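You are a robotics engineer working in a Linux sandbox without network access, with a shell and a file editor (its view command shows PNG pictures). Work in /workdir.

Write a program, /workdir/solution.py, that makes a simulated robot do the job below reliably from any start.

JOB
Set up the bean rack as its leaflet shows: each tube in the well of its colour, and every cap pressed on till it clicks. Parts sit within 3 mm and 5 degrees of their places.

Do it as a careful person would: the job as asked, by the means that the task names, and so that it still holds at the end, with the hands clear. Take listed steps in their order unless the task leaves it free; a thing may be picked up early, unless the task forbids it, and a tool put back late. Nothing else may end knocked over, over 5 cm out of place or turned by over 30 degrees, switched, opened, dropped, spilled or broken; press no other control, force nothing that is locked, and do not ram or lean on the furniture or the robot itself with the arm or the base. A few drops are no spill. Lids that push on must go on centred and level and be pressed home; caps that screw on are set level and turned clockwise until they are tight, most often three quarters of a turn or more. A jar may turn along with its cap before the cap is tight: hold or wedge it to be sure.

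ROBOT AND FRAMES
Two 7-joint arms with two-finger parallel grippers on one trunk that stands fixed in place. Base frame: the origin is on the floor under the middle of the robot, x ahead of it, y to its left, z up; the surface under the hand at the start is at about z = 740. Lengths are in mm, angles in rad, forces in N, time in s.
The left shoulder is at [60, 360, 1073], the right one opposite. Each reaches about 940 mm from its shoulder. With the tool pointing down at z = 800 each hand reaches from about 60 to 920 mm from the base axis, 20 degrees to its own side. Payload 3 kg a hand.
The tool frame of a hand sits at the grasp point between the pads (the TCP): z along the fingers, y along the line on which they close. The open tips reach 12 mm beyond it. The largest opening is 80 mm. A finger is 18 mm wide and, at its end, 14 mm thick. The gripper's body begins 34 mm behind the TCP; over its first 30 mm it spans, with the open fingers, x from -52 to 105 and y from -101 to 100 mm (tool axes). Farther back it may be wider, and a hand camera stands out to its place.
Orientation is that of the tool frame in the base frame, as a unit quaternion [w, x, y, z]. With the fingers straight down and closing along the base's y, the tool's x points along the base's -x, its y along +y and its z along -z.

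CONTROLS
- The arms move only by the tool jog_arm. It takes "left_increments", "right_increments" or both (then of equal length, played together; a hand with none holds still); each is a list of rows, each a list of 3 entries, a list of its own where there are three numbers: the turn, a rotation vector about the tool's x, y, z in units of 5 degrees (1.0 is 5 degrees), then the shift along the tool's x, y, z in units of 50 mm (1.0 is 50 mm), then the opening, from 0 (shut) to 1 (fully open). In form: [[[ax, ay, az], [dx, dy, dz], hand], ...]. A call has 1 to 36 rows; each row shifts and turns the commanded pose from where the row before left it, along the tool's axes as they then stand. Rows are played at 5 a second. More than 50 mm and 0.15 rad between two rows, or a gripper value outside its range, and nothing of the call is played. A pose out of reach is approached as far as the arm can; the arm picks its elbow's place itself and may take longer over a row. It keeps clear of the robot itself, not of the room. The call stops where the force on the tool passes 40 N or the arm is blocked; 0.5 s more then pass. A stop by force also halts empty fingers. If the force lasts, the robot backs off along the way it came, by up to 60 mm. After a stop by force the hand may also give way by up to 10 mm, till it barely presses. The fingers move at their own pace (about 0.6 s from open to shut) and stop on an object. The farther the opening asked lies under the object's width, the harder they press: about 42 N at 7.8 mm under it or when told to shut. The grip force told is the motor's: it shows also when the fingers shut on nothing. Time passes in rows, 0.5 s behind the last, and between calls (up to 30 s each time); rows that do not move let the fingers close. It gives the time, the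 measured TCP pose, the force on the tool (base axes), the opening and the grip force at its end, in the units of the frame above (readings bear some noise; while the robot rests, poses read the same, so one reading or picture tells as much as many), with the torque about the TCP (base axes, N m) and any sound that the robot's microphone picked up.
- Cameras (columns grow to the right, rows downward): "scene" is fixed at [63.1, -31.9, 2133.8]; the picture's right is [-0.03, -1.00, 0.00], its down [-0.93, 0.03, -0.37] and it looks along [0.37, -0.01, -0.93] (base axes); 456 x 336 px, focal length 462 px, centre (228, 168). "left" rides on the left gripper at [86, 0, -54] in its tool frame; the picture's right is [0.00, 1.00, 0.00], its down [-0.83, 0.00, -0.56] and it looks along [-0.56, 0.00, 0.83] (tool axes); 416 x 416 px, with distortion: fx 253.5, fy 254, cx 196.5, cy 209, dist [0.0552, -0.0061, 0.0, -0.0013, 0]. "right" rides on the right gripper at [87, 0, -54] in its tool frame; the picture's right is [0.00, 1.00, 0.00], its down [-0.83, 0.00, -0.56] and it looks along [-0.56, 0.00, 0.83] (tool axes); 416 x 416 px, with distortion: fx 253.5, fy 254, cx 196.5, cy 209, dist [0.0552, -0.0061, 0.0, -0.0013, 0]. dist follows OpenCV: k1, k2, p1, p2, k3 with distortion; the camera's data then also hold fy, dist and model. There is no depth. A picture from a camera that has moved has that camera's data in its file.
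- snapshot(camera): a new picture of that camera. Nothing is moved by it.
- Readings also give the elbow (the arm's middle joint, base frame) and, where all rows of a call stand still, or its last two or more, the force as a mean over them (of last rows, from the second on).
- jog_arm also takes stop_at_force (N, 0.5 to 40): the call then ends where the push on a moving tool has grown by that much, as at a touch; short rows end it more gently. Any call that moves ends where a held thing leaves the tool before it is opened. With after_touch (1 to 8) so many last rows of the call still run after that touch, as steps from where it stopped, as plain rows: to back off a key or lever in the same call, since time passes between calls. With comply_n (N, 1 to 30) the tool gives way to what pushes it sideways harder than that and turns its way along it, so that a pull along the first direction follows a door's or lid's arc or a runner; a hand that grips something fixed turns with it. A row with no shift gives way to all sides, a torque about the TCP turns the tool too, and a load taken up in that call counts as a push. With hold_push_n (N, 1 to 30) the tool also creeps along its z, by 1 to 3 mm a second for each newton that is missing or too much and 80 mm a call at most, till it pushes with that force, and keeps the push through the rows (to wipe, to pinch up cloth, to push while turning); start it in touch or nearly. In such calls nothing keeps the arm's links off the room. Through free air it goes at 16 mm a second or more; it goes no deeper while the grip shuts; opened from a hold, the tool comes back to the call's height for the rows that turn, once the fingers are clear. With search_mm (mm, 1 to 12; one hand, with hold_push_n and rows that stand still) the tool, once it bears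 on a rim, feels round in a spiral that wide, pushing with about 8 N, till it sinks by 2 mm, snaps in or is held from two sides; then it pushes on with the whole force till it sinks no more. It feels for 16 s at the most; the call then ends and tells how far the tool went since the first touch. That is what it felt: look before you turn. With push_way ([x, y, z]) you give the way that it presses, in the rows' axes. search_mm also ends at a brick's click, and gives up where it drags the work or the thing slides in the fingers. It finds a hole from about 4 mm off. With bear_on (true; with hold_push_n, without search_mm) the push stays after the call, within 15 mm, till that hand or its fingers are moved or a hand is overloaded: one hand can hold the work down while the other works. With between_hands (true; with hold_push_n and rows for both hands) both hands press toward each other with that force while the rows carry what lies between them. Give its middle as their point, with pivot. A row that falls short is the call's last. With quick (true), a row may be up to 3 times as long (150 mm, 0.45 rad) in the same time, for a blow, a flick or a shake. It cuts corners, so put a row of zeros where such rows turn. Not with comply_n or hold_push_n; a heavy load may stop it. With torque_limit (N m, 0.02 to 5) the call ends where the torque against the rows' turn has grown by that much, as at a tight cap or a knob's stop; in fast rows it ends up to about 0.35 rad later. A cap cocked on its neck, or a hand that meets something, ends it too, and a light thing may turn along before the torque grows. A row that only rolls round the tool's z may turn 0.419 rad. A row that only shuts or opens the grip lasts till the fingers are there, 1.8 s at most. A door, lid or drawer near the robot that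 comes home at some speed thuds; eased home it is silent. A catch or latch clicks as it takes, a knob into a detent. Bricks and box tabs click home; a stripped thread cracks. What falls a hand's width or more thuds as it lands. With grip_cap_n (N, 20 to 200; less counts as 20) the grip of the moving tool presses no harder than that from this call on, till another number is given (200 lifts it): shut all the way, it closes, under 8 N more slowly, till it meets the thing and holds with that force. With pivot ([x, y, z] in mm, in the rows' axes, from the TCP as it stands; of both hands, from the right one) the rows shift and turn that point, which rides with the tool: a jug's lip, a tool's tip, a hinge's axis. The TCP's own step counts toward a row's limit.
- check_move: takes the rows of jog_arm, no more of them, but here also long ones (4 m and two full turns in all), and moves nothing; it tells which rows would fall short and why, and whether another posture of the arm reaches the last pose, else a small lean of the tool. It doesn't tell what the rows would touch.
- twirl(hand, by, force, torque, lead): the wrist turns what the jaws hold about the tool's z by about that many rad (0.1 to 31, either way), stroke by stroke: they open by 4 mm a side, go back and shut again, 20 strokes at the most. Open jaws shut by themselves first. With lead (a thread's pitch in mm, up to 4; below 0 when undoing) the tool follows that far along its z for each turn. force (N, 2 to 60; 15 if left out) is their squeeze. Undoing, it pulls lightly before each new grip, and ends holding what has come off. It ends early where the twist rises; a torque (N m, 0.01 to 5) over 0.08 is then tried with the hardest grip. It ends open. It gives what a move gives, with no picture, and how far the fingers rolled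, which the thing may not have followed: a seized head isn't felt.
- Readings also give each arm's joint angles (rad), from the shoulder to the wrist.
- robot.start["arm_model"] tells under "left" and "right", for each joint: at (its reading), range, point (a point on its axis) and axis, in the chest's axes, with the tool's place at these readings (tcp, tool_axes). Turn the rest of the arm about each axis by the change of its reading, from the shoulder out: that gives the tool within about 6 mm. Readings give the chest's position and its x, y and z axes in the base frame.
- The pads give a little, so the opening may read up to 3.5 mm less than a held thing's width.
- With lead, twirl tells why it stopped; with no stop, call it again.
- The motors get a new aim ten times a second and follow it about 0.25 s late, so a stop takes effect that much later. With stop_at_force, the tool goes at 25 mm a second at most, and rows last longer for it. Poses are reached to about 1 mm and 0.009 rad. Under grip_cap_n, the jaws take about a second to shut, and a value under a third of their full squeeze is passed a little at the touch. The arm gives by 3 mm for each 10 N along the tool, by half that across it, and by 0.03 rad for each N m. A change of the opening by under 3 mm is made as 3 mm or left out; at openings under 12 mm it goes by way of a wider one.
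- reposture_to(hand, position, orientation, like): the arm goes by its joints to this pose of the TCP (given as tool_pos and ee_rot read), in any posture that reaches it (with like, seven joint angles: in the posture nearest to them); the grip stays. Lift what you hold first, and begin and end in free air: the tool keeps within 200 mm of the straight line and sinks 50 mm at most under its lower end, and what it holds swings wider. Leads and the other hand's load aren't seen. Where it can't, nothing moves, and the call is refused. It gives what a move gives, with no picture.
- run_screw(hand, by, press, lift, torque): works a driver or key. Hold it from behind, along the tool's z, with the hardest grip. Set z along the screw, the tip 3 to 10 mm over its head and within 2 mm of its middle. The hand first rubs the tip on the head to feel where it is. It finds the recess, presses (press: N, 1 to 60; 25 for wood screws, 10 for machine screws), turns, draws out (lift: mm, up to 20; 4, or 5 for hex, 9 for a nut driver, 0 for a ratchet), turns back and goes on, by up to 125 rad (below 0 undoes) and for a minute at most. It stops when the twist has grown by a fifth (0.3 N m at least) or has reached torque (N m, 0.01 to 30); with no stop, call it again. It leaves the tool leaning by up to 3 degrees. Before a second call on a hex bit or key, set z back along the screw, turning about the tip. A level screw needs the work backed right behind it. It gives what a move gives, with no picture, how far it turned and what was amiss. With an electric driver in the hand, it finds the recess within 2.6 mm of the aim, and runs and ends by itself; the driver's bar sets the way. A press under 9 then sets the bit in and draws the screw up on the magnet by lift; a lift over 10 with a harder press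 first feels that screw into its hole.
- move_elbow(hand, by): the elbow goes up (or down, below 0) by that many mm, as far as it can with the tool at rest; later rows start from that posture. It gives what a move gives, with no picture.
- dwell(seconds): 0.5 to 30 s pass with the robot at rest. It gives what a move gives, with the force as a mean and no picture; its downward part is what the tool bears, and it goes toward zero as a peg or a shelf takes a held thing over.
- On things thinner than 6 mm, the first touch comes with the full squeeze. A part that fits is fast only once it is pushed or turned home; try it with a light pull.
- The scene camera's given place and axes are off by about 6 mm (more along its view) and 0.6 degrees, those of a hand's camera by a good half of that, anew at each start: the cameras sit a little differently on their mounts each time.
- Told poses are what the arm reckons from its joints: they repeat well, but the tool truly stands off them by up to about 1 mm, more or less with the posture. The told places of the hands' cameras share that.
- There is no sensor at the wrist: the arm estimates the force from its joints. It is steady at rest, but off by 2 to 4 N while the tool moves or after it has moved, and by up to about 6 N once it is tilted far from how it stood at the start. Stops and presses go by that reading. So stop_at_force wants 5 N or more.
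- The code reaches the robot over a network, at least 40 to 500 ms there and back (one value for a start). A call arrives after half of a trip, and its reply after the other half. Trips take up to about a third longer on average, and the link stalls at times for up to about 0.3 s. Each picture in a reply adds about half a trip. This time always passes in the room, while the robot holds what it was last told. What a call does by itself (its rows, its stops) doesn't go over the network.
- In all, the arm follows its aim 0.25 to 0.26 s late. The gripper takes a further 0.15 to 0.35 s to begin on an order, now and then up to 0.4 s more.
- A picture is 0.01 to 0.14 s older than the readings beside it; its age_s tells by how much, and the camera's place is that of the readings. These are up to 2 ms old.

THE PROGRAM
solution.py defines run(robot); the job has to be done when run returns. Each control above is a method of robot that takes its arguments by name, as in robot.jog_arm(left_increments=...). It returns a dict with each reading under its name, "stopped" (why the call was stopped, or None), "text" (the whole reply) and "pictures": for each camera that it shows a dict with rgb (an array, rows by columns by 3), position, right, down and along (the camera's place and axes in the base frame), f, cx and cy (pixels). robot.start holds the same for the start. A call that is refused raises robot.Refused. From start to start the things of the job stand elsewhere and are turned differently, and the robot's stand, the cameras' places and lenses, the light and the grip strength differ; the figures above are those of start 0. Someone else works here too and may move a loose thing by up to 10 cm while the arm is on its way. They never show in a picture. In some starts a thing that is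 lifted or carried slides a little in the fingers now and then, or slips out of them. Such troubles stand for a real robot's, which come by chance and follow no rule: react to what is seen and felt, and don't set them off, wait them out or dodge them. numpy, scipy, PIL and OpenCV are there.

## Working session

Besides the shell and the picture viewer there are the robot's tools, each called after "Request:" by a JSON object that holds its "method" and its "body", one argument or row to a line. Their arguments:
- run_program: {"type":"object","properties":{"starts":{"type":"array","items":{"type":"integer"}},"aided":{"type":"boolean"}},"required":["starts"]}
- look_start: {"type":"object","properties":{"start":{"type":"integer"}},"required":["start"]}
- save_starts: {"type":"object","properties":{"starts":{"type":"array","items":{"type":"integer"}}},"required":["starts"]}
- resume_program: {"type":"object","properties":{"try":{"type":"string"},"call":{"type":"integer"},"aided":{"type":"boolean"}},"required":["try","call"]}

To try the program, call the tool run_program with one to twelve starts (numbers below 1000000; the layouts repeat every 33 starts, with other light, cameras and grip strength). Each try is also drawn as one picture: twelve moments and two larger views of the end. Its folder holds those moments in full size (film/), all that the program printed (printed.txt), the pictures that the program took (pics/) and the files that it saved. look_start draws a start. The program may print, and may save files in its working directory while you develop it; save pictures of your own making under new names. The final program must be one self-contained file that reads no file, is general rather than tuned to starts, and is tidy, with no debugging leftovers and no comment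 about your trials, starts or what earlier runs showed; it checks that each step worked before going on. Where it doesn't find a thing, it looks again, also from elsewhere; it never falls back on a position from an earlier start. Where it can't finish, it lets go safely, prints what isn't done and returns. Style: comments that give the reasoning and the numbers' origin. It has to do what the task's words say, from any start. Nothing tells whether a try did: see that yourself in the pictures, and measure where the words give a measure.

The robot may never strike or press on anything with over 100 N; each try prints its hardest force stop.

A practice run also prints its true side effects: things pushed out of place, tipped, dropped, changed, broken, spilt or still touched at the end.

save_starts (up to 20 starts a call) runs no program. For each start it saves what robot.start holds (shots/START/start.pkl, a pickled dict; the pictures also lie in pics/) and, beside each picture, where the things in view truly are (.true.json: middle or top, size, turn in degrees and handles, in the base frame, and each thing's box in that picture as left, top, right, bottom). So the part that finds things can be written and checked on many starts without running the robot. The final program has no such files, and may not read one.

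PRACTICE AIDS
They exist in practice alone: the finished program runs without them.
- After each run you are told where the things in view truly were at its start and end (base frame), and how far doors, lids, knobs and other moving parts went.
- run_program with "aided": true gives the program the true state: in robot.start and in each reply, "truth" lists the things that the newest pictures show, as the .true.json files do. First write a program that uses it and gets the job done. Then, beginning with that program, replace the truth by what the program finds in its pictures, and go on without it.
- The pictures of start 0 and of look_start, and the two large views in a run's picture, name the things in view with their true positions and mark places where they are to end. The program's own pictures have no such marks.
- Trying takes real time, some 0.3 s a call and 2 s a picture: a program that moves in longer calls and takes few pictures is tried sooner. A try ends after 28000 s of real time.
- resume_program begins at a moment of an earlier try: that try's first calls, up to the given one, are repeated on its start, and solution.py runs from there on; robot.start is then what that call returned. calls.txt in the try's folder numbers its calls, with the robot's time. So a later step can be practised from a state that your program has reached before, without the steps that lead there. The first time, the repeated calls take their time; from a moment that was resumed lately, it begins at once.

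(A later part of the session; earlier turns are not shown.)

```bash
cd /workdir && cat src/a_parts.py src/e_room.py src/f_plan.py
```

```text
# ---------------------------------------------------------------- the things of the job
# All sizes were measured in calibrated hand-camera pictures.

TABLE = 740.0
BOARD = TABLE + 16
BOARD_HALF = (290.0, 130.0)  # the board's origin is in the middle of its upper face; its y points away from the robot
LEAFLET_HALF_WIDTH, LEAFLET_LENGTH, LEAFLET_LEAN = 210.0, 297.0, 27 * DEG  # origin in the middle of its foot
COLOURS = ("red", "yellow", "green", "blue", "purple")  # the wells' order along x, and the leaflet's order
PITCH = 50.0

# Base: origin on the wooden block, over the middle well; the labels lie towards -y.
BASE_HEIGHT = 19.0
WELL_RADIUS, WELL_DEPTH = 15.9, 7.0
BLOCK_HALF = (121.0, 23.0)
LABEL_Y, LABEL_HALF = -34.0, (21.0, 8.5)
POST_X, SHOULDER, PIN_TOP = 132.0, 32.0, 46.0

# Bar: origin in the middle of its upper face. It starts on two rests of 9 mm that are part of the board.
BAR_HALF, BAR_THICK = (143.0, 23.0), 10.0
HOLE_RADIUS, PIN_HOLE_RADIUS = 15.7, 4.6
WEB = 22.5  # between fingers in two holes: 18.6 mm of wood, and the pads' edges meet the curved walls sooner
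BAR_ON_RESTS = BOARD + 9 + BAR_THICK
BAR_SEAT = pose(Z * (SHOULDER + BAR_THICK))

# Tube: origin in its middle, z towards the foil. The beans end 9 mm above the band and 22 mm below it.
TUBE_RADIUS, TUBE_HALF, FOIL_RADIUS = 15.0, 47.5, 14.4
BAND = (-22.5, 30.5)
BAND_MIDDLE = sum(BAND) / 2
REVERSED = pose(R=turn(np.pi * X))
TUBE_REVERSED = pose(2 * BAND_MIDDLE * Z) @ REVERSED  # the same band with the foil at its other end

# Cap: origin in its middle, z towards the closed end.
CAP_RADIUS, CAP_BORE, CAP_HALF = 18.0, 15.6, 9.0
CAP_SEAT = pose(Z * (TUBE_HALF + 4 - CAP_HALF))  # once it has clicked, its top lies 4 mm over the foil
LEANING_TILT = 35 * DEG  # within 5 degrees, when it leans from the table on the board's edge
LEANING_HEIGHT = TABLE + CAP_RADIUS * np.sin(LEANING_TILT) + CAP_HALF * np.cos(LEANING_TILT)

# Bands and labels as (hue in degrees, its tolerance, least saturation). Wood has hue 30 and stays under 0.6.
PAINT = {"red": (2, 14, 0.48), "yellow": (46, 13, 0.68), "green": (118, 38, 0.3),
         "blue": (222, 20, 0.44), "purple": (282, 28, 0.3)}


def well_x(colour):
    return PITCH * (COLOURS.index(colour) - 2)


def hand_boxes(gap):
    """The hand in its tool frame, as (low corner, high corner): tips and shanks of the fingers, then the rest."""
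    fingers = [((-9, 0, -7), (9, 15, 12)), ((-10, 6, -17), (10, 22, -7)), ((-11, 10, -36), (11, 28, -17))]
    boxes = [np.sort((np.array(box) + Y * gap / 2) * (1, side, 1), axis=0) for box in fingers for side in (-1, 1)]
    return boxes + [np.array(box, float) for box in (
        ((-28, -102, -105), (28, 102, -34)),    # body
        ((-53, -16, -72), (-28, 16, -35)),      # box on its back
        ((28, -7, -100), (76, 7, -68)),         # camera stalk
        ((72, -16, -90), (106, 16, -42)),       # camera
        ((-60, -60, -170), (60, 60, -105)))]    # flange



# ---------------------------------------------------------------- the room and the parts in it

ROOMY = 15.0  # more clearance than this makes no difference
# The wall at the table's left end, its window's frame and the sill, in base axes from the board's middle.
LEFT_WALL = (((-2000, 560, -800), (2000, 900, 2000)), ((-2000, 535, 200), (-60, 900, 2000)),
             ((-2000, 480, 200), (-60, 900, 260)))


class Solid:
    """A box between two corners in the frame T, or the cylinder round z that fills it, to be kept `margin` off."""

    def __init__(self, T, box, is_round=False, margin=2.5):
        low, high = np.array(box, float)
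        self.T, self.half = T @ pose((low + high) / 2), (high - low) / 2
        self.is_round, self.margin = is_round, margin
        self.top = self.T[2, 3] + np.abs(self.T[2, :3]) @ self.half

    def distance(self, points):
        local = np.abs((points - self.T[:3, 3]) @ self.T[:3, :3])
        if self.is_round:
            local[..., 0], local[..., 1] = np.hypot(local[..., 0], local[..., 1]), 0
        beyond = local - self.half
        return np.linalg.norm(beyond.clip(0), axis=-1) + np.minimum(beyond.max(-1), 0) - self.margin

    def skin(self, spacing):
        ticks = [np.linspace(-half, half, int(2 * half / spacing) + 2) for half in self.half]
        points = np.stack(np.meshgrid(*ticks), -1).reshape(-1, 3)
        points = points[(np.abs(points) > self.half - 0.01).any(1)]
        if self.is_round:
            points[:, :2] /= np.maximum(np.hypot(points[:, 0], points[:, 1]) / self.half[0], 1)[:, None]
        return apply(self.T, points)


@lru_cache(maxsize=None)
def hand_skin(gap):
    """Points on the hand, each with a radius: the body's are sparser than the fingers', so they are thicker."""
    skins = [Solid(np.eye(4), box).skin(7 if k < 6 else 14) for k, box in enumerate(hand_boxes(gap))]
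    return np.vstack([np.c_[skin, np.full(len(skin), 0 if k < 6 else 3)] for k, skin in enumerate(skins)])


def clearance(skin, path, solids, enough=ROOMY):
    """The least room between the solids and a skin that is carried along the path."""
    path, least = np.array(path), enough
    points = skin[:, :3] @ path[:, :3, :3].transpose(0, 2, 1) + path[:, None, :3, 3]
    radii = np.broadcast_to(skin[:, 3], points.shape[:2])
    lowest, span = points[..., 2] - radii, (np.linalg.norm(skin[:, :3], axis=1) + skin[:, 3]).max()
    for solid in solids:
        near = (solid.distance(path[:, :3, 3]) < span + least)[:, None] & (lowest < solid.top + solid.margin + least)
        if near.any():
            least = min(least, (solid.distance(points[near]) - radii[near]).min())
    return least


class Part:
    """A part of the rack. T is its pose, or None while that is unknown; `grip` is its pose in the hand that holds it."""
    boxes, is_round, width, step = [], False, 0.0, 30  # step: mm a row while it is carried
    entry, hover = 0.0, 25.0  # how far over its seat it first meets the rack, and from where the seat is looked at
    weight = 1.0
    least_share = 0.45  # so much of its outline shows at least when it is in the rack

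    def __init__(self, name):
        self.name, self.T, self.hand, self.grip = name, None, None, None
        self.seated, self.failures = False, 0

    def solids(self, T=None):
        return [Solid(self.T if T is None else T, box, self.is_round) for box in self.boxes]

    def skin(self, T):
        return np.vstack([solid.skin(8) for solid in self.solids(T)])

    def displacement(self, A, B):
        """How far its corners lie apart between two poses."""
        points = np.vstack([corners(box) for box in self.boxes]) * ((0.7, 0.7, 1) if self.is_round else 1)
        return np.linalg.norm(apply(A, points) - apply(B, points), axis=1).max()

    def fit(self, views, start, *how, outline=None):
        T, share, count = fit(views, outline or self.outline, start, *how)
        if self.is_round:  # a turn about its own axis does not show, so it must not drift
            T = pose(T[:3, 3], turn(swing(start[:3, 2], T[:3, 2])) @ start[:3, :3])
        return T, share, count

    def span(self, grip):
        """How wide it is between the fingers, for a grip or its inverse."""
        return self.width

    def squared(self, grip):
        """The grip once the pads have centred the part and turned it parallel to themselves."""
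        across = unit(grip[1, :3] * (self.is_round, 1, 0))
        grip = pose(R=turn(swing(grip[:3, :3] @ across, Y))) @ grip
        return shifted(grip, -Y * grip[1, 3])

    def spins(self):
        """The turns about its z that leave it looking the same."""
        return [pose(R=turn(Z * a * DEG)) for a in range(0, 360, 15 if self.is_round else 180)]

    def shoving_yaws(self):
        """The headings in which it goes straight when it is pushed at its middle."""
        if self.is_round and abs(self.T[2, 2]) > 0.7:
            return np.arange(0, 360, 30) * DEG
        length = self.T[:3, 2 if self.is_round else 0]
        return np.arctan2(length[1], length[0]) + np.arange(0, 360, 90) * DEG

    def grasps(self):
        """(cost, tool pose in its frame): the fingers close across it, at any slant about their closing line."""
        first = pose(R=axes(Z, self.T[2, :3] + 1e-3 * X)) if self.is_round else np.eye(4)  # x points uphill
        return [(cost, first @ pose(spot) @ spin @ tool_pose((0, 0, 0), 0, slant * DEG) @ pose(-Z * back))
                for cost, slant, spot, back in self.holds() for spin in (self.spins() if self.is_round else HALF_TURNS)]


HALF_TURNS = [np.eye(4), pose(R=turn(Z * np.pi))]
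SLANTS = (0, -12, 12, -24, 24)


class Base(Part):
    boxes = [((-143, -46, -BASE_HEIGHT), (143, 30, -WELL_DEPTH)), ((-121, -23, -WELL_DEPTH), (121, 23, 0))]
    boxes += [((x - 9, -9, -WELL_DEPTH), (x + 9, 9, PIN_TOP)) for x in (-POST_X, POST_X)]
    width, weight, step = 2 * BLOCK_HALF[1], 16.0, 18  # gently, as the fingers get only 6 mm of the block
    outline = staticmethod(base_outline)

    def holds(self):
        """(cost, slant, spot, how far the TCP stays back). The tips stop 3 mm over the plate, and then feel for it.

        With more slant, just a corner of each pad would hold it, and it would swing.
        """
        return [((slant / 8) ** 2, slant, Z * (3 - WELL_DEPTH), 12 + 9 * np.tan(abs(slant) * DEG))
                for slant in (0, -6, 6, -12, 12)]


class Bar(Part):
    boxes = [((-143, y, -BAR_THICK), (143, y + 8, 0)) for y in (-23, 15)]  # the wood to both sides of the holes
    width, entry, hover = 2 * BAR_HALF[1], PIN_TOP - SHOULDER, 55.0
    outline = seated_outline = staticmethod(bar_outline)

    def holds(self):
        return [((x / 70) ** 2 + (slant / 15) ** 2 + (back + 3) / 4, slant, X * x, back)
                for x in range(-125, 126, 25) for slant in SLANTS for back in (-3, 1, 4.5)]

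    def grasps(self):
        """Where something lies against its side, the fingers can still go into two holes."""
        return super().grasps() + [
            (9 + (x / 50) ** 2 + (slant / 12) ** 2 + back / 4, tool_pose(X * x, yaw * DEG, slant * DEG) @ pose(-Z * back))
            for x in (-75, -25, 25, 75) for yaw in (-90, 90) for slant in (0, -10, 10, -20, 20) for back in (2, 4.5)]

    def span(self, grip):
        return self.width if abs(grip[1, 1]) > 0.5 else WEB

    def squared(self, grip):
        return grip if self.span(grip) == WEB else super().squared(grip)


class Tube(Part):
    boxes, is_round = [((-TUBE_RADIUS, -TUBE_RADIUS, -TUBE_HALF), (TUBE_RADIUS, TUBE_RADIUS, TUBE_HALF))], True
    width, entry, hover = 2 * TUBE_RADIUS, BAR_SEAT[2, 3] + WELL_DEPTH, 75.0
    least_share = 0.35

    def __init__(self, colour):
        super().__init__(colour + " tube")
        self.colour, self.outline, self.turned = colour, tube_outline(colour, foil=True), False
        self.seated_outline = tube_outline(colour, foil=True, in_rack=True)

    def holds(self):
        """From an end, or from the side. There the camera had best be away from the end that is handed over."""
        return [((slant / 15) ** 2, 90 - 90 * end + slant, Z * end * (TUBE_HALF - 15), 0)
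                for end in (1, -1) for slant in SLANTS] + [
            (cost + back / 4 + (side > 0) + max(0, abs(slant) - 24) / 3, side * 90 + slant, Z * z, back)
            for cost, z in ((0, 0), (0.5, -14), (1.5, -28), (6, 14), (7, 28))
            for side in (-1, 1) for slant in SLANTS + (-36, 36, -48, 48) for back in (0, 2, 5)]


class Cap(Part):
    boxes, is_round = [((-CAP_RADIUS, -CAP_RADIUS, -CAP_HALF), (CAP_RADIUS, CAP_RADIUS, CAP_HALF))], True
    width, entry, hover = 2 * CAP_RADIUS, 2 * CAP_HALF - 4, 62.0
    outline = seated_outline = staticmethod(cap_outline)
    least_share = 0.6  # a bare tube's end matches up to half of it

    def __init__(self, tube):
        super().__init__(f"cap for the {tube.name}")
        self.tube, self.clicked = tube, False

    def holds(self):
        """With the TCP 5.5 mm short of its middle, the tips stay 2.5 mm over what it stands on."""
        return [((((slant + 90) % 180 - 90) / 15) ** 2 + (back - 5.5) / 3, slant, 0 * Z, back)
                for slant in range(-180, 180, 6) for back in (5.5, 7.5, 10)]


class Room:
    """What the hands have to keep clear of."""

    def __init__(self):
        self.base, self.bar, self.tubes = Base("base"), Bar("guide bar"), [Tube(colour) for colour in COLOURS]
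        self.caps = [Cap(tube) for tube in self.tubes]
        self.parts = [self.base, self.bar] + self.tubes + self.caps
        self.board = self.leaflet = self.wood = None

    def held_by(self, hand):
        return next((p for p in self.parts if p.hand == hand), None)

    def standing(self):
        return [p for p in self.parts if p.T is not None and not p.hand]

    def solids(self, without=()):
        solids = [Solid(np.eye(4), ((0, -2000, 0), (2000, 2000, TABLE)), margin=1)]
        if self.board is not None:
            x, y = BOARD_HALF
            boxes = [((-x, -y, TABLE - BOARD), (x, y, 0))] + [((r - 5, -105, 0), (r + 5, -45, 9)) for r in (-75, 75)]
            solids += [Solid(self.board, box, margin=1) for box in boxes]  # the board, and the bar's rests on it
            solids.append(Solid(self.board, ((-2000, 340, -20), (2000, 900, 2000))))  # the wall behind the table
            solids += [Solid(pose(self.board[:3, 3]), box) for box in LEFT_WALL]
        if self.leaflet is not None:
            sheet = (-LEAFLET_HALF_WIDTH, 0, 0), (LEAFLET_HALF_WIDTH, 150, LEAFLET_LENGTH)
            solids.append(Solid(self.leaflet @ pose(R=turn(-X * LEAFLET_LEAN)), sheet, margin=10))
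        return solids + [solid for p in self.standing() if p not in without for solid in p.solids()]

    def clutter(self, points):
        """How much of the table under these points is covered, by whatever thing: 0 to 1."""
        on_board = (np.abs(apply(inverse(self.board), points)[:, :2]) < np.add(BOARD_HALF, 8)).all(1)
        return np.mean(~on_board * ramp(on_plan(self.wood, points), 0.6, 0.2))

    def is_safe(self, spot):
        """Whether the spot is well inside the table, whose edge lies 400 mm before the board's middle."""
        x, y, _ = apply(inverse(self.board), spot)
        return abs(x) < 480 and y > -370

    def under(self, part):
        """What has to be in place before this part."""
        return part.tube if part in self.caps else self.bar if part in self.tubes else self.base

    def seat_of(self, part):
        if part is self.bar:
            return self.base.T @ BAR_SEAT
        if part in self.tubes:
            return self.base.T @ pose((well_x(part.colour), 0, TUBE_HALF - WELL_DEPTH))
        return part.tube.T @ CAP_SEAT


# ---------------------------------------------------------------- planning

HOVER = 90.0     # from this far back, the point between the pads' way lies in the middle of the picture
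TRAVEL = 10.0    # clearance on the way: the arm cuts corners a little
SPARES = np.array([12, 7])  # how much wider than a part the fingers open, if there is room and if there is not
< truncated lines 301-342 >
...the part rests on a level top."""
    up = Z if R[2, 2] > -0.3 else -Z
    if isinstance(part, Tube) and abs(R[2, 2]) < 0.7:
        up = unit(R[:, 2] * (1, 1, 0))
    return turn(swing(R[:, 2], up)) @ R


def second_holds(part, grip):
    """(cost, pose in the holding tool's frame) of the ways in which the other hand can take a part from its upper end."""
    holder = [Solid(np.eye(4), box) for box in hand_boxes(part.width)]
    for cost, grasp in part.grasps():
        if grasp[2, 2] < -np.cos(13 * DEG):
            hold = grip @ grasp
            room = clearance(hand_skin(part.width + SPARES[0]), segment(backed(hold), hold, 30), holder)
            if room > 1:
                yield cost + crowding(room), hold


def poses_behind(part, yaw):
    """(cost, tool pose) of the shut fingers just short of the part, to push it along this heading."""
    way, skin = heading(yaw), hand_skin(0)[:, :3]
    tips, solids = skin[skin[:, 2] > -20], part.solids()
    low, top = part.skin(part.T)[:, 2].min(), solids[0].top
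    for quarter, lean in itertools.product(range(4), (0, -20, 20, -35, 35, -50, 50)):
        R = turn(np.cross(Z, way) * lean * DEG) @ turn(Z * (yaw + quarter * np.pi / 2)) @ DOWN
        lowest = (tips @ R.T)[:, 2].min()
        for height in np.arange(low + 3, top - 6, 4):  # a low push is best, as it does not tip the part
            tool = pose((*part.T[:2, 3], height - lowest), R)
            steps = np.arange(200, 0, -1.5)
            points = apply(tool, tips) - steps[:, None, None] * way
            touching = np.min([solid.distance(points).min(1) for solid in solids], 0) < 0.5
            if touching.any():
                yield (lean / 25) ** 2 + (height - low) / 10 + quarter % 2, shifted(tool, -way * (steps[touching][0] + 1.5))


class Planner:
    """Chooses grasps and ways that keep clear of the room and within the arms' reach. The idle arm is parked."""

    def __init__(self, arms, room):
        self.arms, self.room = arms, room

    def state(self, hand):
        return State(self.arms.aim[hand], self.arms.joints(hand))

    def follow(self, hand, state, path, solids):
        """The state at the path's end, if the arm can follow it and keeps clear itself."""
        chain = self.arms.chain[hand]
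        track = chain.follow(state.joints, path)
        if track is None:
            return None

        def room(track):
            joints = [chain.forward(q)[1] for q in track]
            return clearance(BALL, [pose(p) for j in joints for p in (j[3], (j[3] + j[5]) / 2, j[5], j[6])], solids)

        least = room(track[::-3])  # an arm that is too near already may still move away
        return State(path[-1], track[-1]) if least > 0 or least > room([state.joints]) - 3 else None

    def strain(self, hand, state):
        """A cost for joints near their ends and for a nearly straight elbow."""
        low, high = self.arms.chain[hand].range.T
        return (ramp(np.minimum(state.joints - low, high - state.joints), 0.4, 0.1).sum()
                + 2 * ramp(state.joints[3], 1.0, 0.65))

    def route(self, hand, state, goal, opening, solids, load=None, grip=None):
        """The lowest clear way: straight, or up, across and down. Returns its rows and the state at its end."""
        skin, step, start = hand_skin(opening), 40, state.tool
        if load:
            skin, step = np.vstack([skin, bare(load.skin(grip))]), load.step
        if clearance(skin, [goal], solids) < 0:
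            return None, None
        top = max(start[2, 3], goal[2, 3])
        levels = [[shifted(T, Z * (top + rise - T[2, 3])) for T in (start, goal)] for rise in range(0, 260, 20)]
        for long_way in (False, True):
            if self.arms.chain[hand].follow(state.joints, segment(start, goal, 80, long_way)) is None:
                continue
            for a, b in [(start, goal)] + levels:
                if (clearance(skin, [a, b], solids) >= TRAVEL
                        and clearance(skin, segment(a, b, 20, long_way), solids) >= TRAVEL):
                    # A row at rest in each corner lets the arm catch up.
                    path = (segment(start, a, step) + [a] + segment(a, b, step, long_way) + [b] + segment(b, goal, step))
                    end = self.follow(hand, state, path, solids)
                    if end and clearance(skin, segment(b, goal, 15), solids) >= 0:
                        return path, end
                    break
        return None, None

    def reach(self, cost, hand, state, tool, hover, openings, solids, load=None, grip=None):
        """The move that brings the fingers to `tool` in a straight line from `hover`, with the first opening that fits."""
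        for extra, opening in enumerate(openings):
            skin = hand_skin(opening)
            if clearance(skin, [tool], solids) < 0 or clearance(skin, segment(hover, tool, 12), solids) < 0:
                continue
            route, end = self.route(hand, state, hover, opening, solids, load, grip)
            end = end and self.follow(hand, end, segment(hover, tool, 45), solids)
            if end is None:
                return None
            # The table, the board and the part itself are bound to be near, and are known well.
            others = [s for s in solids[2:] if s.distance(tool[:3, 3]) > 8]
            cost += extra + crowding(clearance(skin, segment(hover, tool, 30), others))
            return Move(cost + self.strain(hand, end) + len(route) / 60, hand, tool, opening, route, end)
        return None

    def put(self, part, places, hand, state, grip, most_lean=SEATING_LEAN):
        """How to bring a held part to one of the places, each a (cost, pose)."""
        solids, options = self.room.solids(without=[part]), []
        for cost, place in places:
            tool = place @ inverse(grip)
            if lean_of(tool) < most_lean:
                options.append((cost + (lean_of(tool) / (25 * DEG)) ** 2 + awkwardness(hand, tool), tool))
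        return cheapest(options, lambda cost, tool: self.reach(
            cost, hand, state, tool, shifted(tool, Z * part.hover), part.span(grip) + SPARES, solids, part, grip), enough=3)

    def grasp_options(self, part):
        tools = [(cost, part.T @ grasp) for cost, grasp in part.grasps()]
        return [(cost + (lean_of(tool) / (25 * DEG)) ** 2, tool) for cost, tool in tools if lean_of(tool) < MOST_LEAN]

    def pick(self, part, places, without=()):
        """How to take a part, if possible so that the same hand can bring it to one of the places."""
        solids, options = self.room.solids(without), []
        for (cost, tool), hand in itertools.product(self.grasp_options(part), HANDS):
            # Whether the part can be put straight in its place shows in its slant; else it has to change hands.
            askew = tool[:3, 2] @ part.T[:3, 2] > -np.cos(SEATING_LEAN)
            if SIDE[hand] * tool[1, 3] > -170:  # beyond this the parked arm is in the way
                options.append((cost + 6 * askew + awkwardness(hand, tool), hand, tool, askew))

        def work_out(cost, hand, tool, askew):
            grip = inverse(tool) @ part.T
            move = self.reach(cost, hand, self.state(hand), tool, backed(tool), part.span(grip) + SPARES, solids)
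            if move is None:
                return None
            skin = apply(tool, hand_skin(move.opening)[:, :3])
            extra = 5 * self.room.clutter(skin[np.argsort(skin[:, 2])[:200]])
            if places and (askew or not self.put(part, places, hand, move.end, grip)):
                # If it cannot be handed over either, it can at least be left at a better place.
                extra += 6 * (not askew) + 15 * (not part.is_round or next(second_holds(part, grip), None) is None)
            return move._replace(cost=move.cost + extra)

        return cheapest(options, work_out, enough=12 if places else 3)

    def shove(self, part):
        """How to push a part to where it can be taken, with the shut fingertips: the move up to it, and the stroke."""
        solids, others, start = self.room.solids(), self.room.solids(without=[part]), part.T
        body, skin = part.skin(start), hand_skin(0)

        def stroke_along(way):
            """The shortest push that is enough. Things that the part touches now do not count for its first 10 mm."""
            try:
                for length in (25, 45, 70, 110):
                    part.T = shifted(start, way * length)
                    path = segment(pose(way * 10 + 4 * Z), pose(way * length + 4 * Z), 5)
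                    if clearance(bare(body), path, others) < -2 or not self.room.is_safe(part.T[:3, 3] + 40 * way):
                        break
                    if self.pick(part, None):
                        return way * length
                return None
            finally:
                part.T = start

        def work_out(cost, hand, tool, stroke):
            end = shifted(tool, stroke)
            path = segment(tool, end, 10) + segment(end, backed(end), 15)
            move = clearance(skin, path, others) >= 0 and self.reach(
                cost, hand, self.state(hand), tool, backed(tool), [0], solids)
            return move._replace(stroke=stroke) if move and self.follow(hand, move.end, path, others) else None

        options = []
        for yaw in part.shoving_yaws():
            stroke = stroke_along(heading(yaw))
            for (cost, tool), hand in itertools.product([] if stroke is None else poses_behind(part, yaw), HANDS):
                if SIDE[hand] * tool[1, 3] > -170:
                    options.append((cost + np.linalg.norm(stroke) / 25 + awkwardness(hand, tool), hand, tool, stroke))
        return cheapest(options, work_out)

    def handover(self, part, places, meeting):
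        """The giver's route to the meeting, and the taker's move to hold the part from its upper end."""
        giver, taker, solids = part.hand, OTHER[part.hand], self.room.solids()
        giver_boxes, holds = hand_boxes(part.width), list(second_holds(part, part.grip))
        offers = [tool_pose(meeting, -SIDE[giver] * (90 + swivel) * DEG, -lean * DEG) @ pose(R=turn(Z * roll * DEG))
                  for swivel in (0, -20, 20) for lean in range(15, 106, 15) for roll in range(0, 360, 30)]
        options = []
        for (k, offer), (cost, hold) in itertools.product(enumerate(offers), holds):
            tool = offer @ hold
            if SIDE[taker] * tool[1, 2] < 0 and tool[2, 2] < 0.3:  # the taker comes from its own side
                options.append((cost + sum((lean_of(T) / (60 * DEG)) ** 2 + 2 * T[0, 2] ** 2 - T[0, 2] + awkwardness(h, T)
                                           for h, T in ((giver, offer), (taker, tool))), k, tool))

        @lru_cache(maxsize=None)
        def offering(k):
            route, end = self.route(giver, self.state(giver), offers[k], part.width + SPARES[0], solids, part, part.grip)
            back = end and self.follow(giver, end, segment(offers[k], backed(offers[k]), 45), solids)
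            return (route, self.strain(giver, end)) if back else (None, 0)

        def work_out(cost, k, tool):
            route, strain = offering(k)
            around = solids + [Solid(offers[k], box) for box in giver_boxes] + part.solids(offers[k] @ part.grip)
            move = route and self.reach(
                cost + strain, taker, self.state(taker), tool, backed(tool), part.width + SPARES, around)
            if move and self.put(part, places, taker, move.end, inverse(tool) @ offers[k] @ part.grip):
                return move._replace(route=(route, move.route))
            return None

        return cheapest(sorted(options, key=lambda option: option[0])[:300], work_out, enough=3)

    def sites(self):
        """Places for the base on the table before the board, where both hands reach all wells with ease.

        The finished rack must leave room to take the other parts.
        """
        room = self.room
        solids, needs = room.solids(without=[room.base]), []
        for part in room.standing():
            if part is not room.base and apply(inverse(room.board), part.T[:3, 3])[1] < -80:
                skin, options = hand_skin(part.width + SPARES[0]), sorted(self.grasp_options(part), key=lambda o: o[0])
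                clear = (tool for _, tool in options if clearance(skin, [tool], solids) >= 0)
                needs.append([apply(tool, skin[::3, :3]) for tool in itertools.islice(clear, 24 if abs(part.T[2, 2]) > 0.7 else 4)])
        sites = []
        for x, y in itertools.product(range(-250, 251, 25), (-335, -320, -305, -290)):
            T = room.board @ pose((x, y, TABLE + BASE_HEIGHT - BOARD))
            rack = Solid(T, ((-143, -46, -BASE_HEIGHT), (143, 46, 90)))
            upper = Solid(T, ((-143, -23, -BASE_HEIGHT), (143, 23, 90)))
            if abs(T[1, 3]) < 170 and clearance(bare(rack.skin(12)), [np.eye(4)], solids[1:]) > 5:
                cost = (T[1, 3] / 100) ** 2 + ((y + 305) / 40) ** 2 + 20 * room.clutter(rack.skin(20))
                cost += sum(6 * ramp(upper.distance(np.array(skins)).min(1).max(), 25, 0) ** 2 for skins in needs if skins)
                sites.append((cost, T))
        sites.sort(key=lambda site: site[0])
        return [(cost, T @ spin) for cost, T in sites[:4] for spin in HALF_TURNS]

    def spare_places(self, part, R):
        """Roomy places on the table or the board where a part can be left, turned as near to the rotation R as it can."""
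        room = self.room
        solids, places = room.solids(without=[part]), []
        flat = resting(part, R)
        slant = rotvec(R @ flat.T)
        # A cap falls flat by itself from up to 63 degrees, which spares the hand from leaning so far.
        tilts = [a for a in (0, 18, 36, 50) if a == 0 or isinstance(part, Cap) and a * DEG < np.linalg.norm(slant) + 0.1]
        for x, y in itertools.product(range(-300, 301, 50), (-300, -255, -210, -60, 0, 60)):
            spot = apply(room.board, (x, y, 0 if abs(y) < BOARD_HALF[1] else TABLE - BOARD))
            # The hand's body needs 110 mm round it, and both arms work best 560 mm before their shoulders.
            crowd = ramp(min(s.distance(spot + 35 * Z) for s in solids[2:] if s.top > BOARD + 12), 130, 30)
            cost = 6 * crowd + (spot[0] - 600) ** 2 / 200 ** 2 + (abs(spot[1]) - 170) ** 2 / 120 ** 2
            for yaw, tilt in itertools.product((0, 90, 180, 270), tilts):
                T = pose(spot, turn(Z * yaw * DEG) @ turn(unit(slant) * tilt * DEG) @ flat)
                skin = part.skin(T)
                rise = Z * (spot[2] - skin[:, 2].min())
                outside = np.abs(apply(inverse(room.board), skin)[:, :2]) > np.subtract(BOARD_HALF, 12)
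                overhangs = spot[2] > TABLE + 8 and outside.any()
                if not overhangs and clearance(np.c_[skin, np.full(len(skin), 15)], [pose(rise + 17 * Z)], solids) > 0:
                    places.append((cost + tilt / 12 + 20 * room.clutter(skin), shifted(T, rise)))
        return places
```

```bash
cd /workdir && sed -n 1,290p src/g_job.py
```

```text
# ---------------------------------------------------------------- the job

# Where the left hand looks from, as (x, y, z, yaw, tilt); the right hand mirrors it. All lie over the tallest things
# and before the leaflet. The second tour is for when something was not found.
TOURS = (((420, 230, 1080, 0, 10), (690, 260, 1040, 0, 10), (680, 280, 1020, -90, 0), (560, 120, 1020, -160, 0),
          (500, 110, 990, -70, 25), (560, 20, 990, 0, 0), (640, 160, 1020, 55, 0)),
         ((330, 80, 1050, -30, 15), (480, 330, 1060, 20, 20), (720, 330, 1050, 30, 15), (730, 60, 990, -60, 20),
          (520, 300, 1040, -120, 20)))

# How far a fit may stray from what is expected, as three shifts and three turns: for a loose part and for one on the
# rack in base axes, and for one in the fingers in tool axes.
RESTING = (30, 30, 0.7, 0.15 * DEG, 0.15 * DEG, 0.5)
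LEANING = (30, 30, 0.7, DEG, DEG, 0.5)
SEATED = (0.8, 0.8, 10, 0.7 * DEG, 0.7 * DEG, 0.5 * DEG)
ASKEW = (6, 6, 10, 15 * DEG, 15 * DEG, 5 * DEG)
GRIPPED = (0.8, 1.5, 0.8, 0.3 * DEG, 0.5 * DEG, 0.3 * DEG)
SLID = (15, 1.5, 15, 0.4 * DEG, 20 * DEG, 0.4 * DEG)

REACHES = (16, 12, 8, 5, 3, 2, 1.5)  # how far to either side edges are sought, round by round

TOUCH = 7.0  # N; the force reading wanders by up to 4 N
STIFFNESS = 3.6  # N/mm of the arm along the tool
MOST_FAILURES = 9  # for one part


class Job:
    def __init__(self, robot):
        self.robot, self.arms, self.room = robot, Arms(robot), Room()
        self.planner = Planner(self.arms, self.room)
        self.mounts, self.calibrated = {hand: np.eye(4) for hand in HANDS}, False
        self.parked_joints = {}

    # ---- moving

    def check_hold(self, hand):
        part = self.room.held_by(hand)
        if part and not -5 < self.arms.gap(hand) - part.span(part.grip) < 3:
            part.hand = part.T = None
            raise Trouble(f"the {part.name} has left the fingers")

    def carry(self, hand, path):
        try:
            self.arms.travel(hand, path)
        finally:
            self.check_hold(hand)

    def go(self, hand, goal):
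        """Goes there by a clear way. Tells whether there was one."""
        part = self.room.held_by(hand)
        route, _ = self.planner.route(hand, self.planner.state(hand), goal, self.arms.gap(hand) // 4 * 4 + 8 if part else 80,
                                      self.room.solids(), part, part and part.grip)
        if route:
            self.arms.opening[hand] = 0 if part else 80
            self.carry(hand, route)
        return bool(route)

    def park(self, hand):
        """Takes the hand out of the other's way, and back to its usual posture if the elbow has wandered."""
        arms = self.arms
        if distance(arms.aim[hand], PARK[hand]) > 5 and not self.go(hand, PARK[hand]):
            self.carry(hand, segment(arms.aim[hand], shifted(arms.aim[hand], Z * max(0, 1000 - arms.aim[hand][2, 3])), 30))
        usual = self.parked_joints.setdefault(hand, arms.joints(hand))
        if distance(arms.aim[hand], PARK[hand]) > 5 or np.abs(arms.joints(hand) - usual).max() > 0.5:
            arms.reposture(hand, PARK[hand], usual)
            self.check_hold(hand)

    # ---- looking

    def look(self, hand):
        reply = self.arms.note(self.robot.snapshot(camera=hand))
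        return View(reply["pictures"][hand], hand, self.arms.pose(hand), self.arms.gap(hand), self.mounts)

    def hide_around(self, view, T, but=()):
        """Takes what is held, and the parts that stand between the camera and the pose T, out of the picture."""
        eye = view.camera[:3, 3]
        for part in self.room.parts:
            if part.hand:
                part.T = self.arms.pose(part.hand) @ part.grip
            if part.T is not None and part not in but and part is not self.room.base and (
                    part.hand or np.linalg.norm(part.T[:3, 3] - eye) < np.linalg.norm(T[:3, 3] - eye) - 10):
                view.hide(part.skin(part.T))
        return view

    def tour(self, hand, stations):
        self.park(OTHER[hand])
        views = []
        for station in stations:
            with suppress(Trouble):  # a picture less does no harm
                if self.go(hand, station):
                    views.append(self.look(hand))
        part = self.room.held_by(hand)
        for view in views if part else ():
            view.hide(part.skin(view.tool @ part.grip))
        return views

    def rack_views(self):
        """Two close pictures of the rack from its side, low enough to show the bands under the caps."""
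        base = self.room.base.T
        away = base[:3, 1] * np.sign(base[0, 1])
        stations = [tool_pose(apply(base, (x, 0, 175)) - 45 * away, np.arctan2(away[1], away[0])) for x in (-65, 65)]
        hand = min(HANDS, key=lambda h: (bool(self.room.held_by(h)), distance(self.arms.aim[h], base)))
        return self.tour(hand, stations)

    def survey(self):
        """Finds everything anew."""
        room, views = self.room, []
        for part in [part for part in room.parts if part.hand]:
            with suppress(Trouble):  # it would hide much, and might fall on the way
                self.leave(part)
        for stations in TOURS:
            for hand in HANDS:
                s = SIDE[hand]
                views += self.tour(hand, [tool_pose((x, s * y, z), s * yaw * DEG, tilt * DEG)
                                          for x, y, z, yaw, tilt in stations])
            self.take_stock(views)
            if room.leaflet is not None and all(part.hand or part.T is not None for part in room.parts):
                break
        if room.board is None or room.base.T is None:
            raise Trouble("the board or the base was not found")

    def take_stock(self, views):
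        room, base, bar = self.room, self.room.base, self.room.bar
        last_seen = base.T
        for part in room.standing():
            part.T = part.T if part.seated else None
        if not base.hand:
            base.T = find_base(views, rack_outline if bar.seated else base_outline, last_seen if base.seated else None)
        if base.T is None:
            base.seated = bar.seated
            return
        if base.seated and not bar.seated and distance(base.T, last_seen) > 20:
            base.seated = False
        if base.seated:
            self.check_seats()
        if not (bar.hand or bar.seated) and bar.T is None:
            bar.T = find_bar(views, base.T)
        if not self.calibrated and bar.T is not None:
            base.T, bar.T = calibrate(views, [(base_outline, base.T, FREE), (bar_outline, bar.T, FREE)], self.mounts)
            self.calibrated = True
        board = find_board(views)
        if board is None:
            return
        leaflet = find_leaflet(views, board)
        room.board, room.leaflet = board, room.leaflet if leaflet is None else leaflet
        room.wood = wood_plan(views, TABLE)
        for tube in room.tubes:
            if tube.T is None:
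                tube.T = find_tube(views, tube.colour)
        solids = room.solids()[4:]
        caps = find_caps(views, board, lambda spot: min(s.distance(spot) for s in solids) < 7)
        for cap, T in zip([cap for cap in room.caps if cap.T is None], caps):
            cap.T = T

    def check_seats(self):
        """Sees which parts are in the rack. A seated bar and a cap that has clicked cannot come off by themselves."""
        room, views = self.room, self.rack_views()
        for part in room.parts[1:]:
            if part.hand or not room.under(part).seated:
                continue
            seat = room.seat_of(part)
            if part.seated and part in room.tubes:
                # Without its band no edge of that colour is found at all.
                _, share, count = part.fit(views, seat, SEATED, outline=tube_outline(part.colour, in_rack=True))
                part.seated = share > 0.15 or count < 15
                part.T = seat if part.seated else None
            elif part.seated and (part is room.bar or part.clicked):
                part.T = seat
            else:
                self.see_on_rack(part, views)

    def see_on_rack(self, part, views):
        """Sees whether the part is at its seat, and whether it is down there or stuck higher or askew."""
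        seat, outline = self.room.seat_of(part), part.seated_outline
        if isinstance(part, Tube) and stands_on_its_foil(views, part.colour, seat):
            part.T, part.seated, part.turned = seat @ REVERSED, False, True
            return
        results = [part.fit(views, shifted(seat, Z * rise), SEATED, outline=outline) for rise in (-4, 0, 5, 10)]
        T = best_fit([result for result in results if result[2] > 15], part.least_share)
        if T is None and part not in self.room.tubes:
            T = best_fit([part.fit(views, shifted(seat, Z * rise), ASKEW) for rise in (4, 12)], 0.75)
        part.seated = T is not None and part.displacement(shifted(T, Z * max(0, seat[2, 3] - T[2, 3])), seat) < 4
        if T is not None and T[2, 3] > seat[2, 3] - 6.5:  # lower down, a bare tube's end passes for a cap
            part.T = T
        else:
            part.T, part.seated = None, False

    def look_again(self, part, view):
        """Fits a loose part in a close picture."""
        if isinstance(part, Tube) and self.room.bar.seated and distance(part.T, self.room.seat_of(part)) < 10:
            return  # the rack hides much of it, but holds it in place
        flat = np.abs(part.T[2, :3]).max() > np.cos(2 * DEG) or isinstance(part, Tube)
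        self.hide_around(view, part.T, but=[part])
        # A wide search finds a part that has moved a little, but may take a near edge for a faint one beyond it.
        T, share, count = max((part.fit([view], part.T, RESTING if flat else LEANING, reaches)
                               for reaches in (REACHES[4:], REACHES[2:], REACHES)), key=lambda result: result[1])
        if share < 0.45 or count < 15:
            raise Trouble(f"the {part.name} is not where it was")
        if isinstance(part, Cap) and hollowness([view], T) > 0:
            T = part.fit([view], T @ REVERSED, RESTING if flat else LEANING, (3, 2, 1.5))[0]
        part.T = T

    def see_grip(self, part, view):
        """Sees how the part sits in the fingers. It counts as slid only if that matches the picture clearly better."""
        def merit(result):  # the share alone would favour poses that show few edges
            return (result[1] - 0.3) * result[2]

        tool = self.arms.pose(part.hand)
        best = part.fit([view], tool @ part.grip, GRIPPED, (3, 2, 1.5), tool)
        least, count = 1.12 * merit(best) + 3, best[2]
        for angle, along, across in itertools.product((0, -10, 10, -20, 20), (0, 6, 12, 18, -6), (0, -7, 7)):
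            start = tool @ pose((across, 0, along), turn(Y * angle * DEG)) @ part.grip
            slid = part.fit([view], start, SLID, (5, 3, 2, 1.5), tool)
            if merit(slid) > max(merit(best), least) and slid[1] > (0.78 if part.is_round else 0.55) and slid[2] > 25:
                best = slid
            if best[1] > 0.85 and best[2] > 0.85 * count:
                break
        if best[1] > 0.4:
            part.grip = inverse(tool) @ best[0]

    def see_seat(self, part, view):
        """Sees where exactly the part has to go, with the camera that has just seen the part."""
        room = self.room
        if isinstance(part, Cap):
            under, outline, slack = part.tube, part.tube.seated_outline, (4, 4, 1, DEG, DEG, DEG)
        else:
            under, slack = room.base, (4, 4, 1, 0.1 * DEG, 0.1 * DEG, DEG)
            outline = rack_outline if room.bar.seated else base_outline
            for tube in [tube for tube in room.tubes if tube.seated]:
                view.hide(tube.skin(tube.T))
        self.hide_around(view, room.seat_of(part), but=[under, room.bar] if room.bar.seated else [under])
        T, share, count = under.fit([view], under.T, slack, (5, 3, 2, 1.5), outline=outline)
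        if count < 15:
            return  # hidden, so the last sight of it has to do; lowering feels whether that was right
        if share < (0.25 if isinstance(part, Cap) else 0.38):  # a dark band in the hand's shadow shows no edges
            raise Trouble(f"the seat of the {part.name} is not where it was")
        under.T = T

    # ---- handling

    def move_in(self, hand, tool):
        """Moves the fingers in along their own line, feeling for the last 45 mm. Tells whether they got there."""
        arms, near = self.arms, tool @ pose(-Z * 45)
        stop = arms.line(hand, near, 15) or arms.line(hand, tool, 5, stop_at_force=TOUCH)
        return not stop or distance(arms.pose(hand), tool) < 3

    def close_on(self, part, hand, tool):
        """Moves the open fingers in, shuts them, and sees that they have the part. Returns the grip."""
        arms, back = self.arms, self.arms.aim[hand]
        arrived = self.move_in(hand, tool)
        if arrived and part is self.room.base:  # get all of the block that there is
            arms.line(hand, shifted(tool, -Z * 6), 1, stop_at_force=TOUCH)
            arms.line(hand, shifted(arms.aim[hand], Z * 1.0))
        if arrived:
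            opening = arms.opening[hand]
            arms.grip(hand, 0)
            if -5 < arms.gap(hand) - part.span(inverse(tool) @ part.T) < 3:
                return part.squared(inverse(arms.pose(hand)) @ part.T)
            arms.grip(hand, opening)
        arms.line(hand, back, 15)
        raise Trouble(f"the fingers missed the {part.name}")

    def approach(self, part, move):
        """Goes to where the move's last stretch begins, and looks. Returns the tool's goal, if the move still holds."""
        hand, relative = move.hand, inverse(part.T) @ move.tool
        self.park(OTHER[hand])
        self.arms.opening[hand] = move.opening
        self.carry(hand, move.route)
        self.look_again(part, self.look(hand))
        tool = part.T @ relative
        room = clearance(hand_skin(move.opening), segment(self.arms.aim[hand], tool, 12), self.room.solids())
        holds = distance(tool, move.tool) < 12 and angle_between(tool, move.tool) < 8 * DEG and room > -1.5
        return tool if holds else None

    def take(self, part, places):
        for hand in HANDS:
            if abs(self.arms.joints(hand)[2]) > 1:  # the upper arm has twisted, bit by bit
                self.park(hand)
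        for _ in range(5):
            move = self.planner.pick(part, places)
            if move is None:
                self.make_room(part)
            elif (tool := self.approach(part, move)) is not None:
                hand = move.hand
                part.grip, part.hand = self.close_on(part, hand, tool), hand
                self.carry(hand, segment(self.arms.aim[hand], shifted(self.arms.aim[hand], Z * 12), 5))
                return
        raise Trouble(f"there is no way to take the {part.name}")
```

```bash
cd /workdir && sed -n 290,560p src/g_job.py
```

```text
    def make_room(self, part):
        """Puts aside one of the loose parts that keep the hand from this one, or else pushes them apart."""
        planner = self.planner
        near = [p for p in self.room.standing() if not p.seated and p is not part and distance(p.T, part.T) < 260]
        blocking = sorted(near, key=lambda p: (p.is_round, -distance(p.T, part.T)))
        if planner.pick(part, None, without=blocking):
            for other in list(blocking):  # spare the long ones first, and then the far ones
                if planner.pick(part, None, without=[p for p in blocking if p is not other]):
                    blocking.remove(other)
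            for other in blocking:
                if planner.pick(other, None):
                    self.take(other, None)
                    return self.leave(other)
        if self.shove(part):
            return
        for other in sorted(near, key=lambda p: distance(p.T, part.T)):  # these may be in the way of a push
            if other.is_round and clearance(bare(other.skin(other.T)), [np.eye(4)], part.solids(), 60) < 60:
                if planner.pick(other, None):
                    self.take(other, None)
                    return self.leave(other)
                if self.shove(other):
                    return
        part.failures += 2
        raise Trouble(f"the {part.name} is out of reach")

    def shove(self, part):
        """Pushes a part to where it can be taken. Tells whether there was a way."""
        arms, move = self.arms, self.planner.shove(part)
        tool = move and self.approach(part, move)
        if tool is not None:
            hand = move.hand
            if self.move_in(hand, tool):
                arms.line(hand, shifted(tool, move.stroke + 3 * unit(move.stroke)), 5, stop_at_force=part.weight + TOUCH)
                part.T = shifted(part.T, arms.pose(hand)[:3, 3] - tool[:3, 3] - 3 * unit(move.stroke))
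                arms.line(hand, shifted(arms.aim[hand], -2 * unit(move.stroke)))
            self.carry(hand, segment(arms.aim[hand], backed(arms.aim[hand]), 15))
            self.look_again(part, self.look(hand))
        return move is not None

    def see_offer(self, part, taker):
        """Sees the part in the giver's fingers with the taker's camera, and which end of a tube comes first."""
        arms, giver, view = self.arms, part.hand, self.look(taker)
        for box in hand_boxes(arms.gap(giver))[:4]:
            view.hide(apply(arms.pose(giver), corners(box)))
        self.see_grip(part, view)
        if isinstance(part, Tube) and not part.turned and not shows_foil(view, arms.pose(giver) @ part.grip):
            part.grip, part.turned = part.grip @ TUBE_REVERSED, True  # just once, as foil may mirror something dark
        part.T = arms.pose(giver) @ part.grip

    def hand_over(self, part, places):
        """Turns the part the right way up by passing it to the other hand. Tells whether there was a way."""
        arms, giver, taker = self.arms, part.hand, OTHER[part.hand]
        for _ in range(3):
            self.park(taker)
            moves = filter(None, (self.planner.handover(part, places, meeting) for meeting in MEETINGS))
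            move = next(moves, None)
            if move is None:
                break
            planned = part.grip
            self.carry(giver, move.route[0])
            self.see_grip(part, self.look(giver))
            if part.displacement(planned, part.grip) > 6:
                continue
            grasp = inverse(arms.aim[giver] @ planned) @ move.tool
            arms.opening[taker] = move.opening
            self.carry(taker, move.route[1])
            self.see_offer(part, taker)
            if part.displacement(planned, part.grip) < 9:
                part.grip, part.hand = self.close_on(part, taker, part.T @ grasp), taker
                arms.grip(giver, part.width + SPARES[0])
                self.carry(giver, segment(arms.aim[giver], backed(arms.aim[giver]), 20))
                self.check_hold(taker)
                self.park(giver)
                return True
        return False

    def line_up(self, part, places, most_lean=SEATING_LEAN):
        """Carries the part over one of the places, and looks. Returns that place, the opening and the picture."""
        hand, arms = part.hand, self.arms
        self.park(OTHER[hand])
        for _ in range(3):
            move = self.planner.put(part, places, hand, self.planner.state(hand), part.grip, most_lean)
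            if move is None:
                return None
            place = move.tool @ part.grip
            self.carry(hand, move.route)
            self.see_grip(part, view := self.look(hand))
            if part.displacement(place, move.tool @ part.grip) < 8:
                return place, move.opening, view
        raise Trouble(f"the {part.name} keeps sliding in the fingers")

    def lower(self, part, place, entry):
        """Lowers the part till it stands, feeling for the way in where it catches. Tells whether it got down."""
        arms, hand, tool = self.arms, part.hand, place @ inverse(part.grip)
        start = shifted(tool, Z * (entry + 7))
        self.carry(hand, segment(arms.aim[hand], shifted(start, Z * 13), 15))
        self.carry(hand, segment(arms.aim[hand], start, 4))
        for searches_left in (2, 1, 0):
            bottom = shifted(start, Z * (tool[2, 3] - 6 - start[2, 3]))
            arms.play(hand, [start] + segment(start, bottom, 2), stop_at_force=TOUCH)
            self.check_hold(hand)
            if arms.pose(hand)[2, 3] - tool[2, 3] < (4.5 if entry else 8):
                return True
            if entry and searches_left:  # else just go on: under a heavy load, the force reading can fake a touch
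                arms.play(hand, [arms.aim[hand]] * 3, hold_push_n=8, search_mm=4.5, push_way=(-tool[2, :3]).tolist())
            start = arms.aim[hand]
        self.carry(hand, segment(arms.aim[hand], shifted(arms.aim[hand], Z * (entry + 20)), 8))
        return False

    def press(self, hand):
        """Presses down harder and harder till the cap clicks. Only the last step passes the arm's stop at 40 N."""
        arms = self.arms
        for force in (12, 19, 26, 32, 37, 50):
            deeper = np.clip((force - arms.force(hand)[2]) / STIFFNESS, 0.5, 4)
            if arms.clicked or arms.play(hand, [shifted(arms.aim[hand], -Z * deeper)] * 2):
                break
        arms.play(hand, [shifted(arms.pose(hand), Z * 0.5)])

    def release(self, part, opening):
        arms, hand = self.arms, part.hand
        part.T, part.hand = arms.pose(hand) @ part.grip, None
        arms.grip(hand, opening)
        self.carry(hand, segment(arms.aim[hand], shifted(arms.aim[hand], Z * 75), 15))
        return self.look(hand)

    def leave(self, part):
        """Puts a held part down on a free place."""
        places = self.planner.spare_places(part, (self.arms.aim[part.hand] @ part.grip)[:3, :3])
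        found = self.line_up(part, places, MOST_LEAN)
        if not (found and self.lower(part, found[0], 0)):
            raise Trouble(f"there is no place to leave the {part.name}")
        place, opening, _ = found
        view = self.release(part, opening)
        part.T = pose(place[:3, 3], resting(part, place[:3, :3]))
        part.T = shifted(part.T, Z * (part.skin(place)[:, 2].min() - part.skin(part.T)[:, 2].min()))
        self.look_again(part, view)

    def set_base(self):
        """Sets the base flat on the table before the board."""
        base, sites = self.room.base, self.planner.sites()
        if not base.hand:
            self.take(base, sites)
        found = self.line_up(base, sites, MOST_LEAN)
        if not (found and self.lower(base, found[0], 0)):
            raise Trouble("the base could not be set down")
        view = self.release(base, found[1])
        base.T, base.seated = found[0], True
        self.look_again(base, view)

    def install(self, part):
        """Brings the bar, a tube or a cap to its seat."""
        room = self.room

        def places():
            return [(0, room.seat_of(part) @ spin) for spin in part.spins()]

        if not part.hand:
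            self.take(part, places())
        for _ in range(4):
            found = self.line_up(part, places())
            if found is None:
                if part.is_round and self.hand_over(part, places()):
                    continue
                part.failures += 1
                return self.leave(part)  # where it has room, it can be taken in a better way
            (place, opening, view), hand = found, part.hand
            spin = inverse(room.seat_of(part)) @ place
            if part is room.bar:  # it hides the base, so step aside
                over = self.arms.aim[hand]
                if not any(self.go(hand, shifted(over, over[:3, 1] * side)) for side in (95 * np.sign(over[0, 1]), -95 * np.sign(over[0, 1]))):
                    raise Trouble("there is no view of the base")
                view = self.look(hand)
                self.go(hand, over)
            self.see_seat(part, view)
            self.arms.clicked = False
            if self.lower(part, room.seat_of(part) @ spin, part.entry):
                if isinstance(part, Cap):
                    self.press(hand)
                view = self.release(part, opening)
                self.see_on_rack(part, [self.hide_around(view, part.T, but=[part, room.bar, room.under(part)])])
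                if isinstance(part, Cap) and self.arms.clicked:  # that tells more than a picture can
                    part.T, part.seated, part.clicked = room.seat_of(part), True, True
                if not part.seated:
                    raise Trouble(f"the {part.name} does not seem to sit right")
                return
        self.leave(part)
        raise Trouble(f"the {part.name} does not go in")

    def press_again(self, cap):
        """Presses a cap that has not clicked with the shut fingertips."""
        arms = self.arms
        hand = min(HANDS, key=lambda h: distance(arms.aim[h], cap.T))
        self.park(OTHER[hand])
        tips = tool_pose(apply(cap.T, Z * (CAP_HALF + 12)), -SIDE[hand] * 60 * DEG)
        if not self.go(hand, shifted(tips, Z * 30)):
            raise Trouble(f"the {cap.name} is out of reach")
        arms.grip(hand, 0)
        arms.clicked = False
        arms.line(hand, shifted(tips, -Z * 6), 3, stop_at_force=TOUCH)
        self.press(hand)
        self.carry(hand, segment(arms.aim[hand], shifted(tips, Z * 60), 15))
        cap.clicked = arms.clicked
        if not cap.clicked:
            cap.failures += MOST_FAILURES

    # ---- the order of things

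    def undone(self):
        return [p for p in self.room.parts if not p.seated or isinstance(p, Cap) and not p.clicked]

    def next_part(self):
        """The leaflet's next part that has something to sit on. One that has failed too often waits for the others."""
        room = self.room
        ready = [part for part in self.undone()
                 if part.failures < 1.5 * MOST_FAILURES and (part is room.base or room.under(part).seated)]
        return min(ready, key=lambda part: part.failures >= MOST_FAILURES, default=None)

    def step(self, part):
        for held in [p for p in self.room.parts if p.hand and p is not part]:
            self.leave(held)
        if part.T is None and not part.hand:
            part.failures += 2
            raise Trouble(f"the {part.name} was not found")
        if part is self.room.base:
            self.set_base()
        elif part.seated:
            self.press_again(part)
        else:
            self.install(part)

    def do(self):
        unsure, part = True, self.room.base
        for _ in range(60):
            try:
                if unsure:
                    self.survey()
                unsure, part = False, self.next_part()
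                if part is None and self.room.base.seated and self.room.base.T is not None:
                    self.check_seats()
                    unsure = self.next_part() is not None
                if part is None and not unsure:
                    break
                if part:
                    self.step(part)
            except (Trouble, self.robot.Refused) as trouble:
                print("Looking again, as", trouble)
                unsure = True
                if part:
                    part.failures += 1

    def finish(self):
        for part in [p for p in self.room.parts if p.hand]:
            try:
                self.leave(part)
            except (Trouble, self.robot.Refused) as trouble:
                print("Not put down:", trouble)
        for hand in HANDS:
            try:
                self.park(hand)
            except (Trouble, self.robot.Refused) as trouble:
                print("Not parked:", trouble)
        undone = [part.name for part in self.undone()]
        print("Not done: " + ", ".join(undone) if undone else "The rack is set up, and all five caps have clicked.")


def run(robot):
    job = Job(robot)
    job.do()
    job.finish()
```

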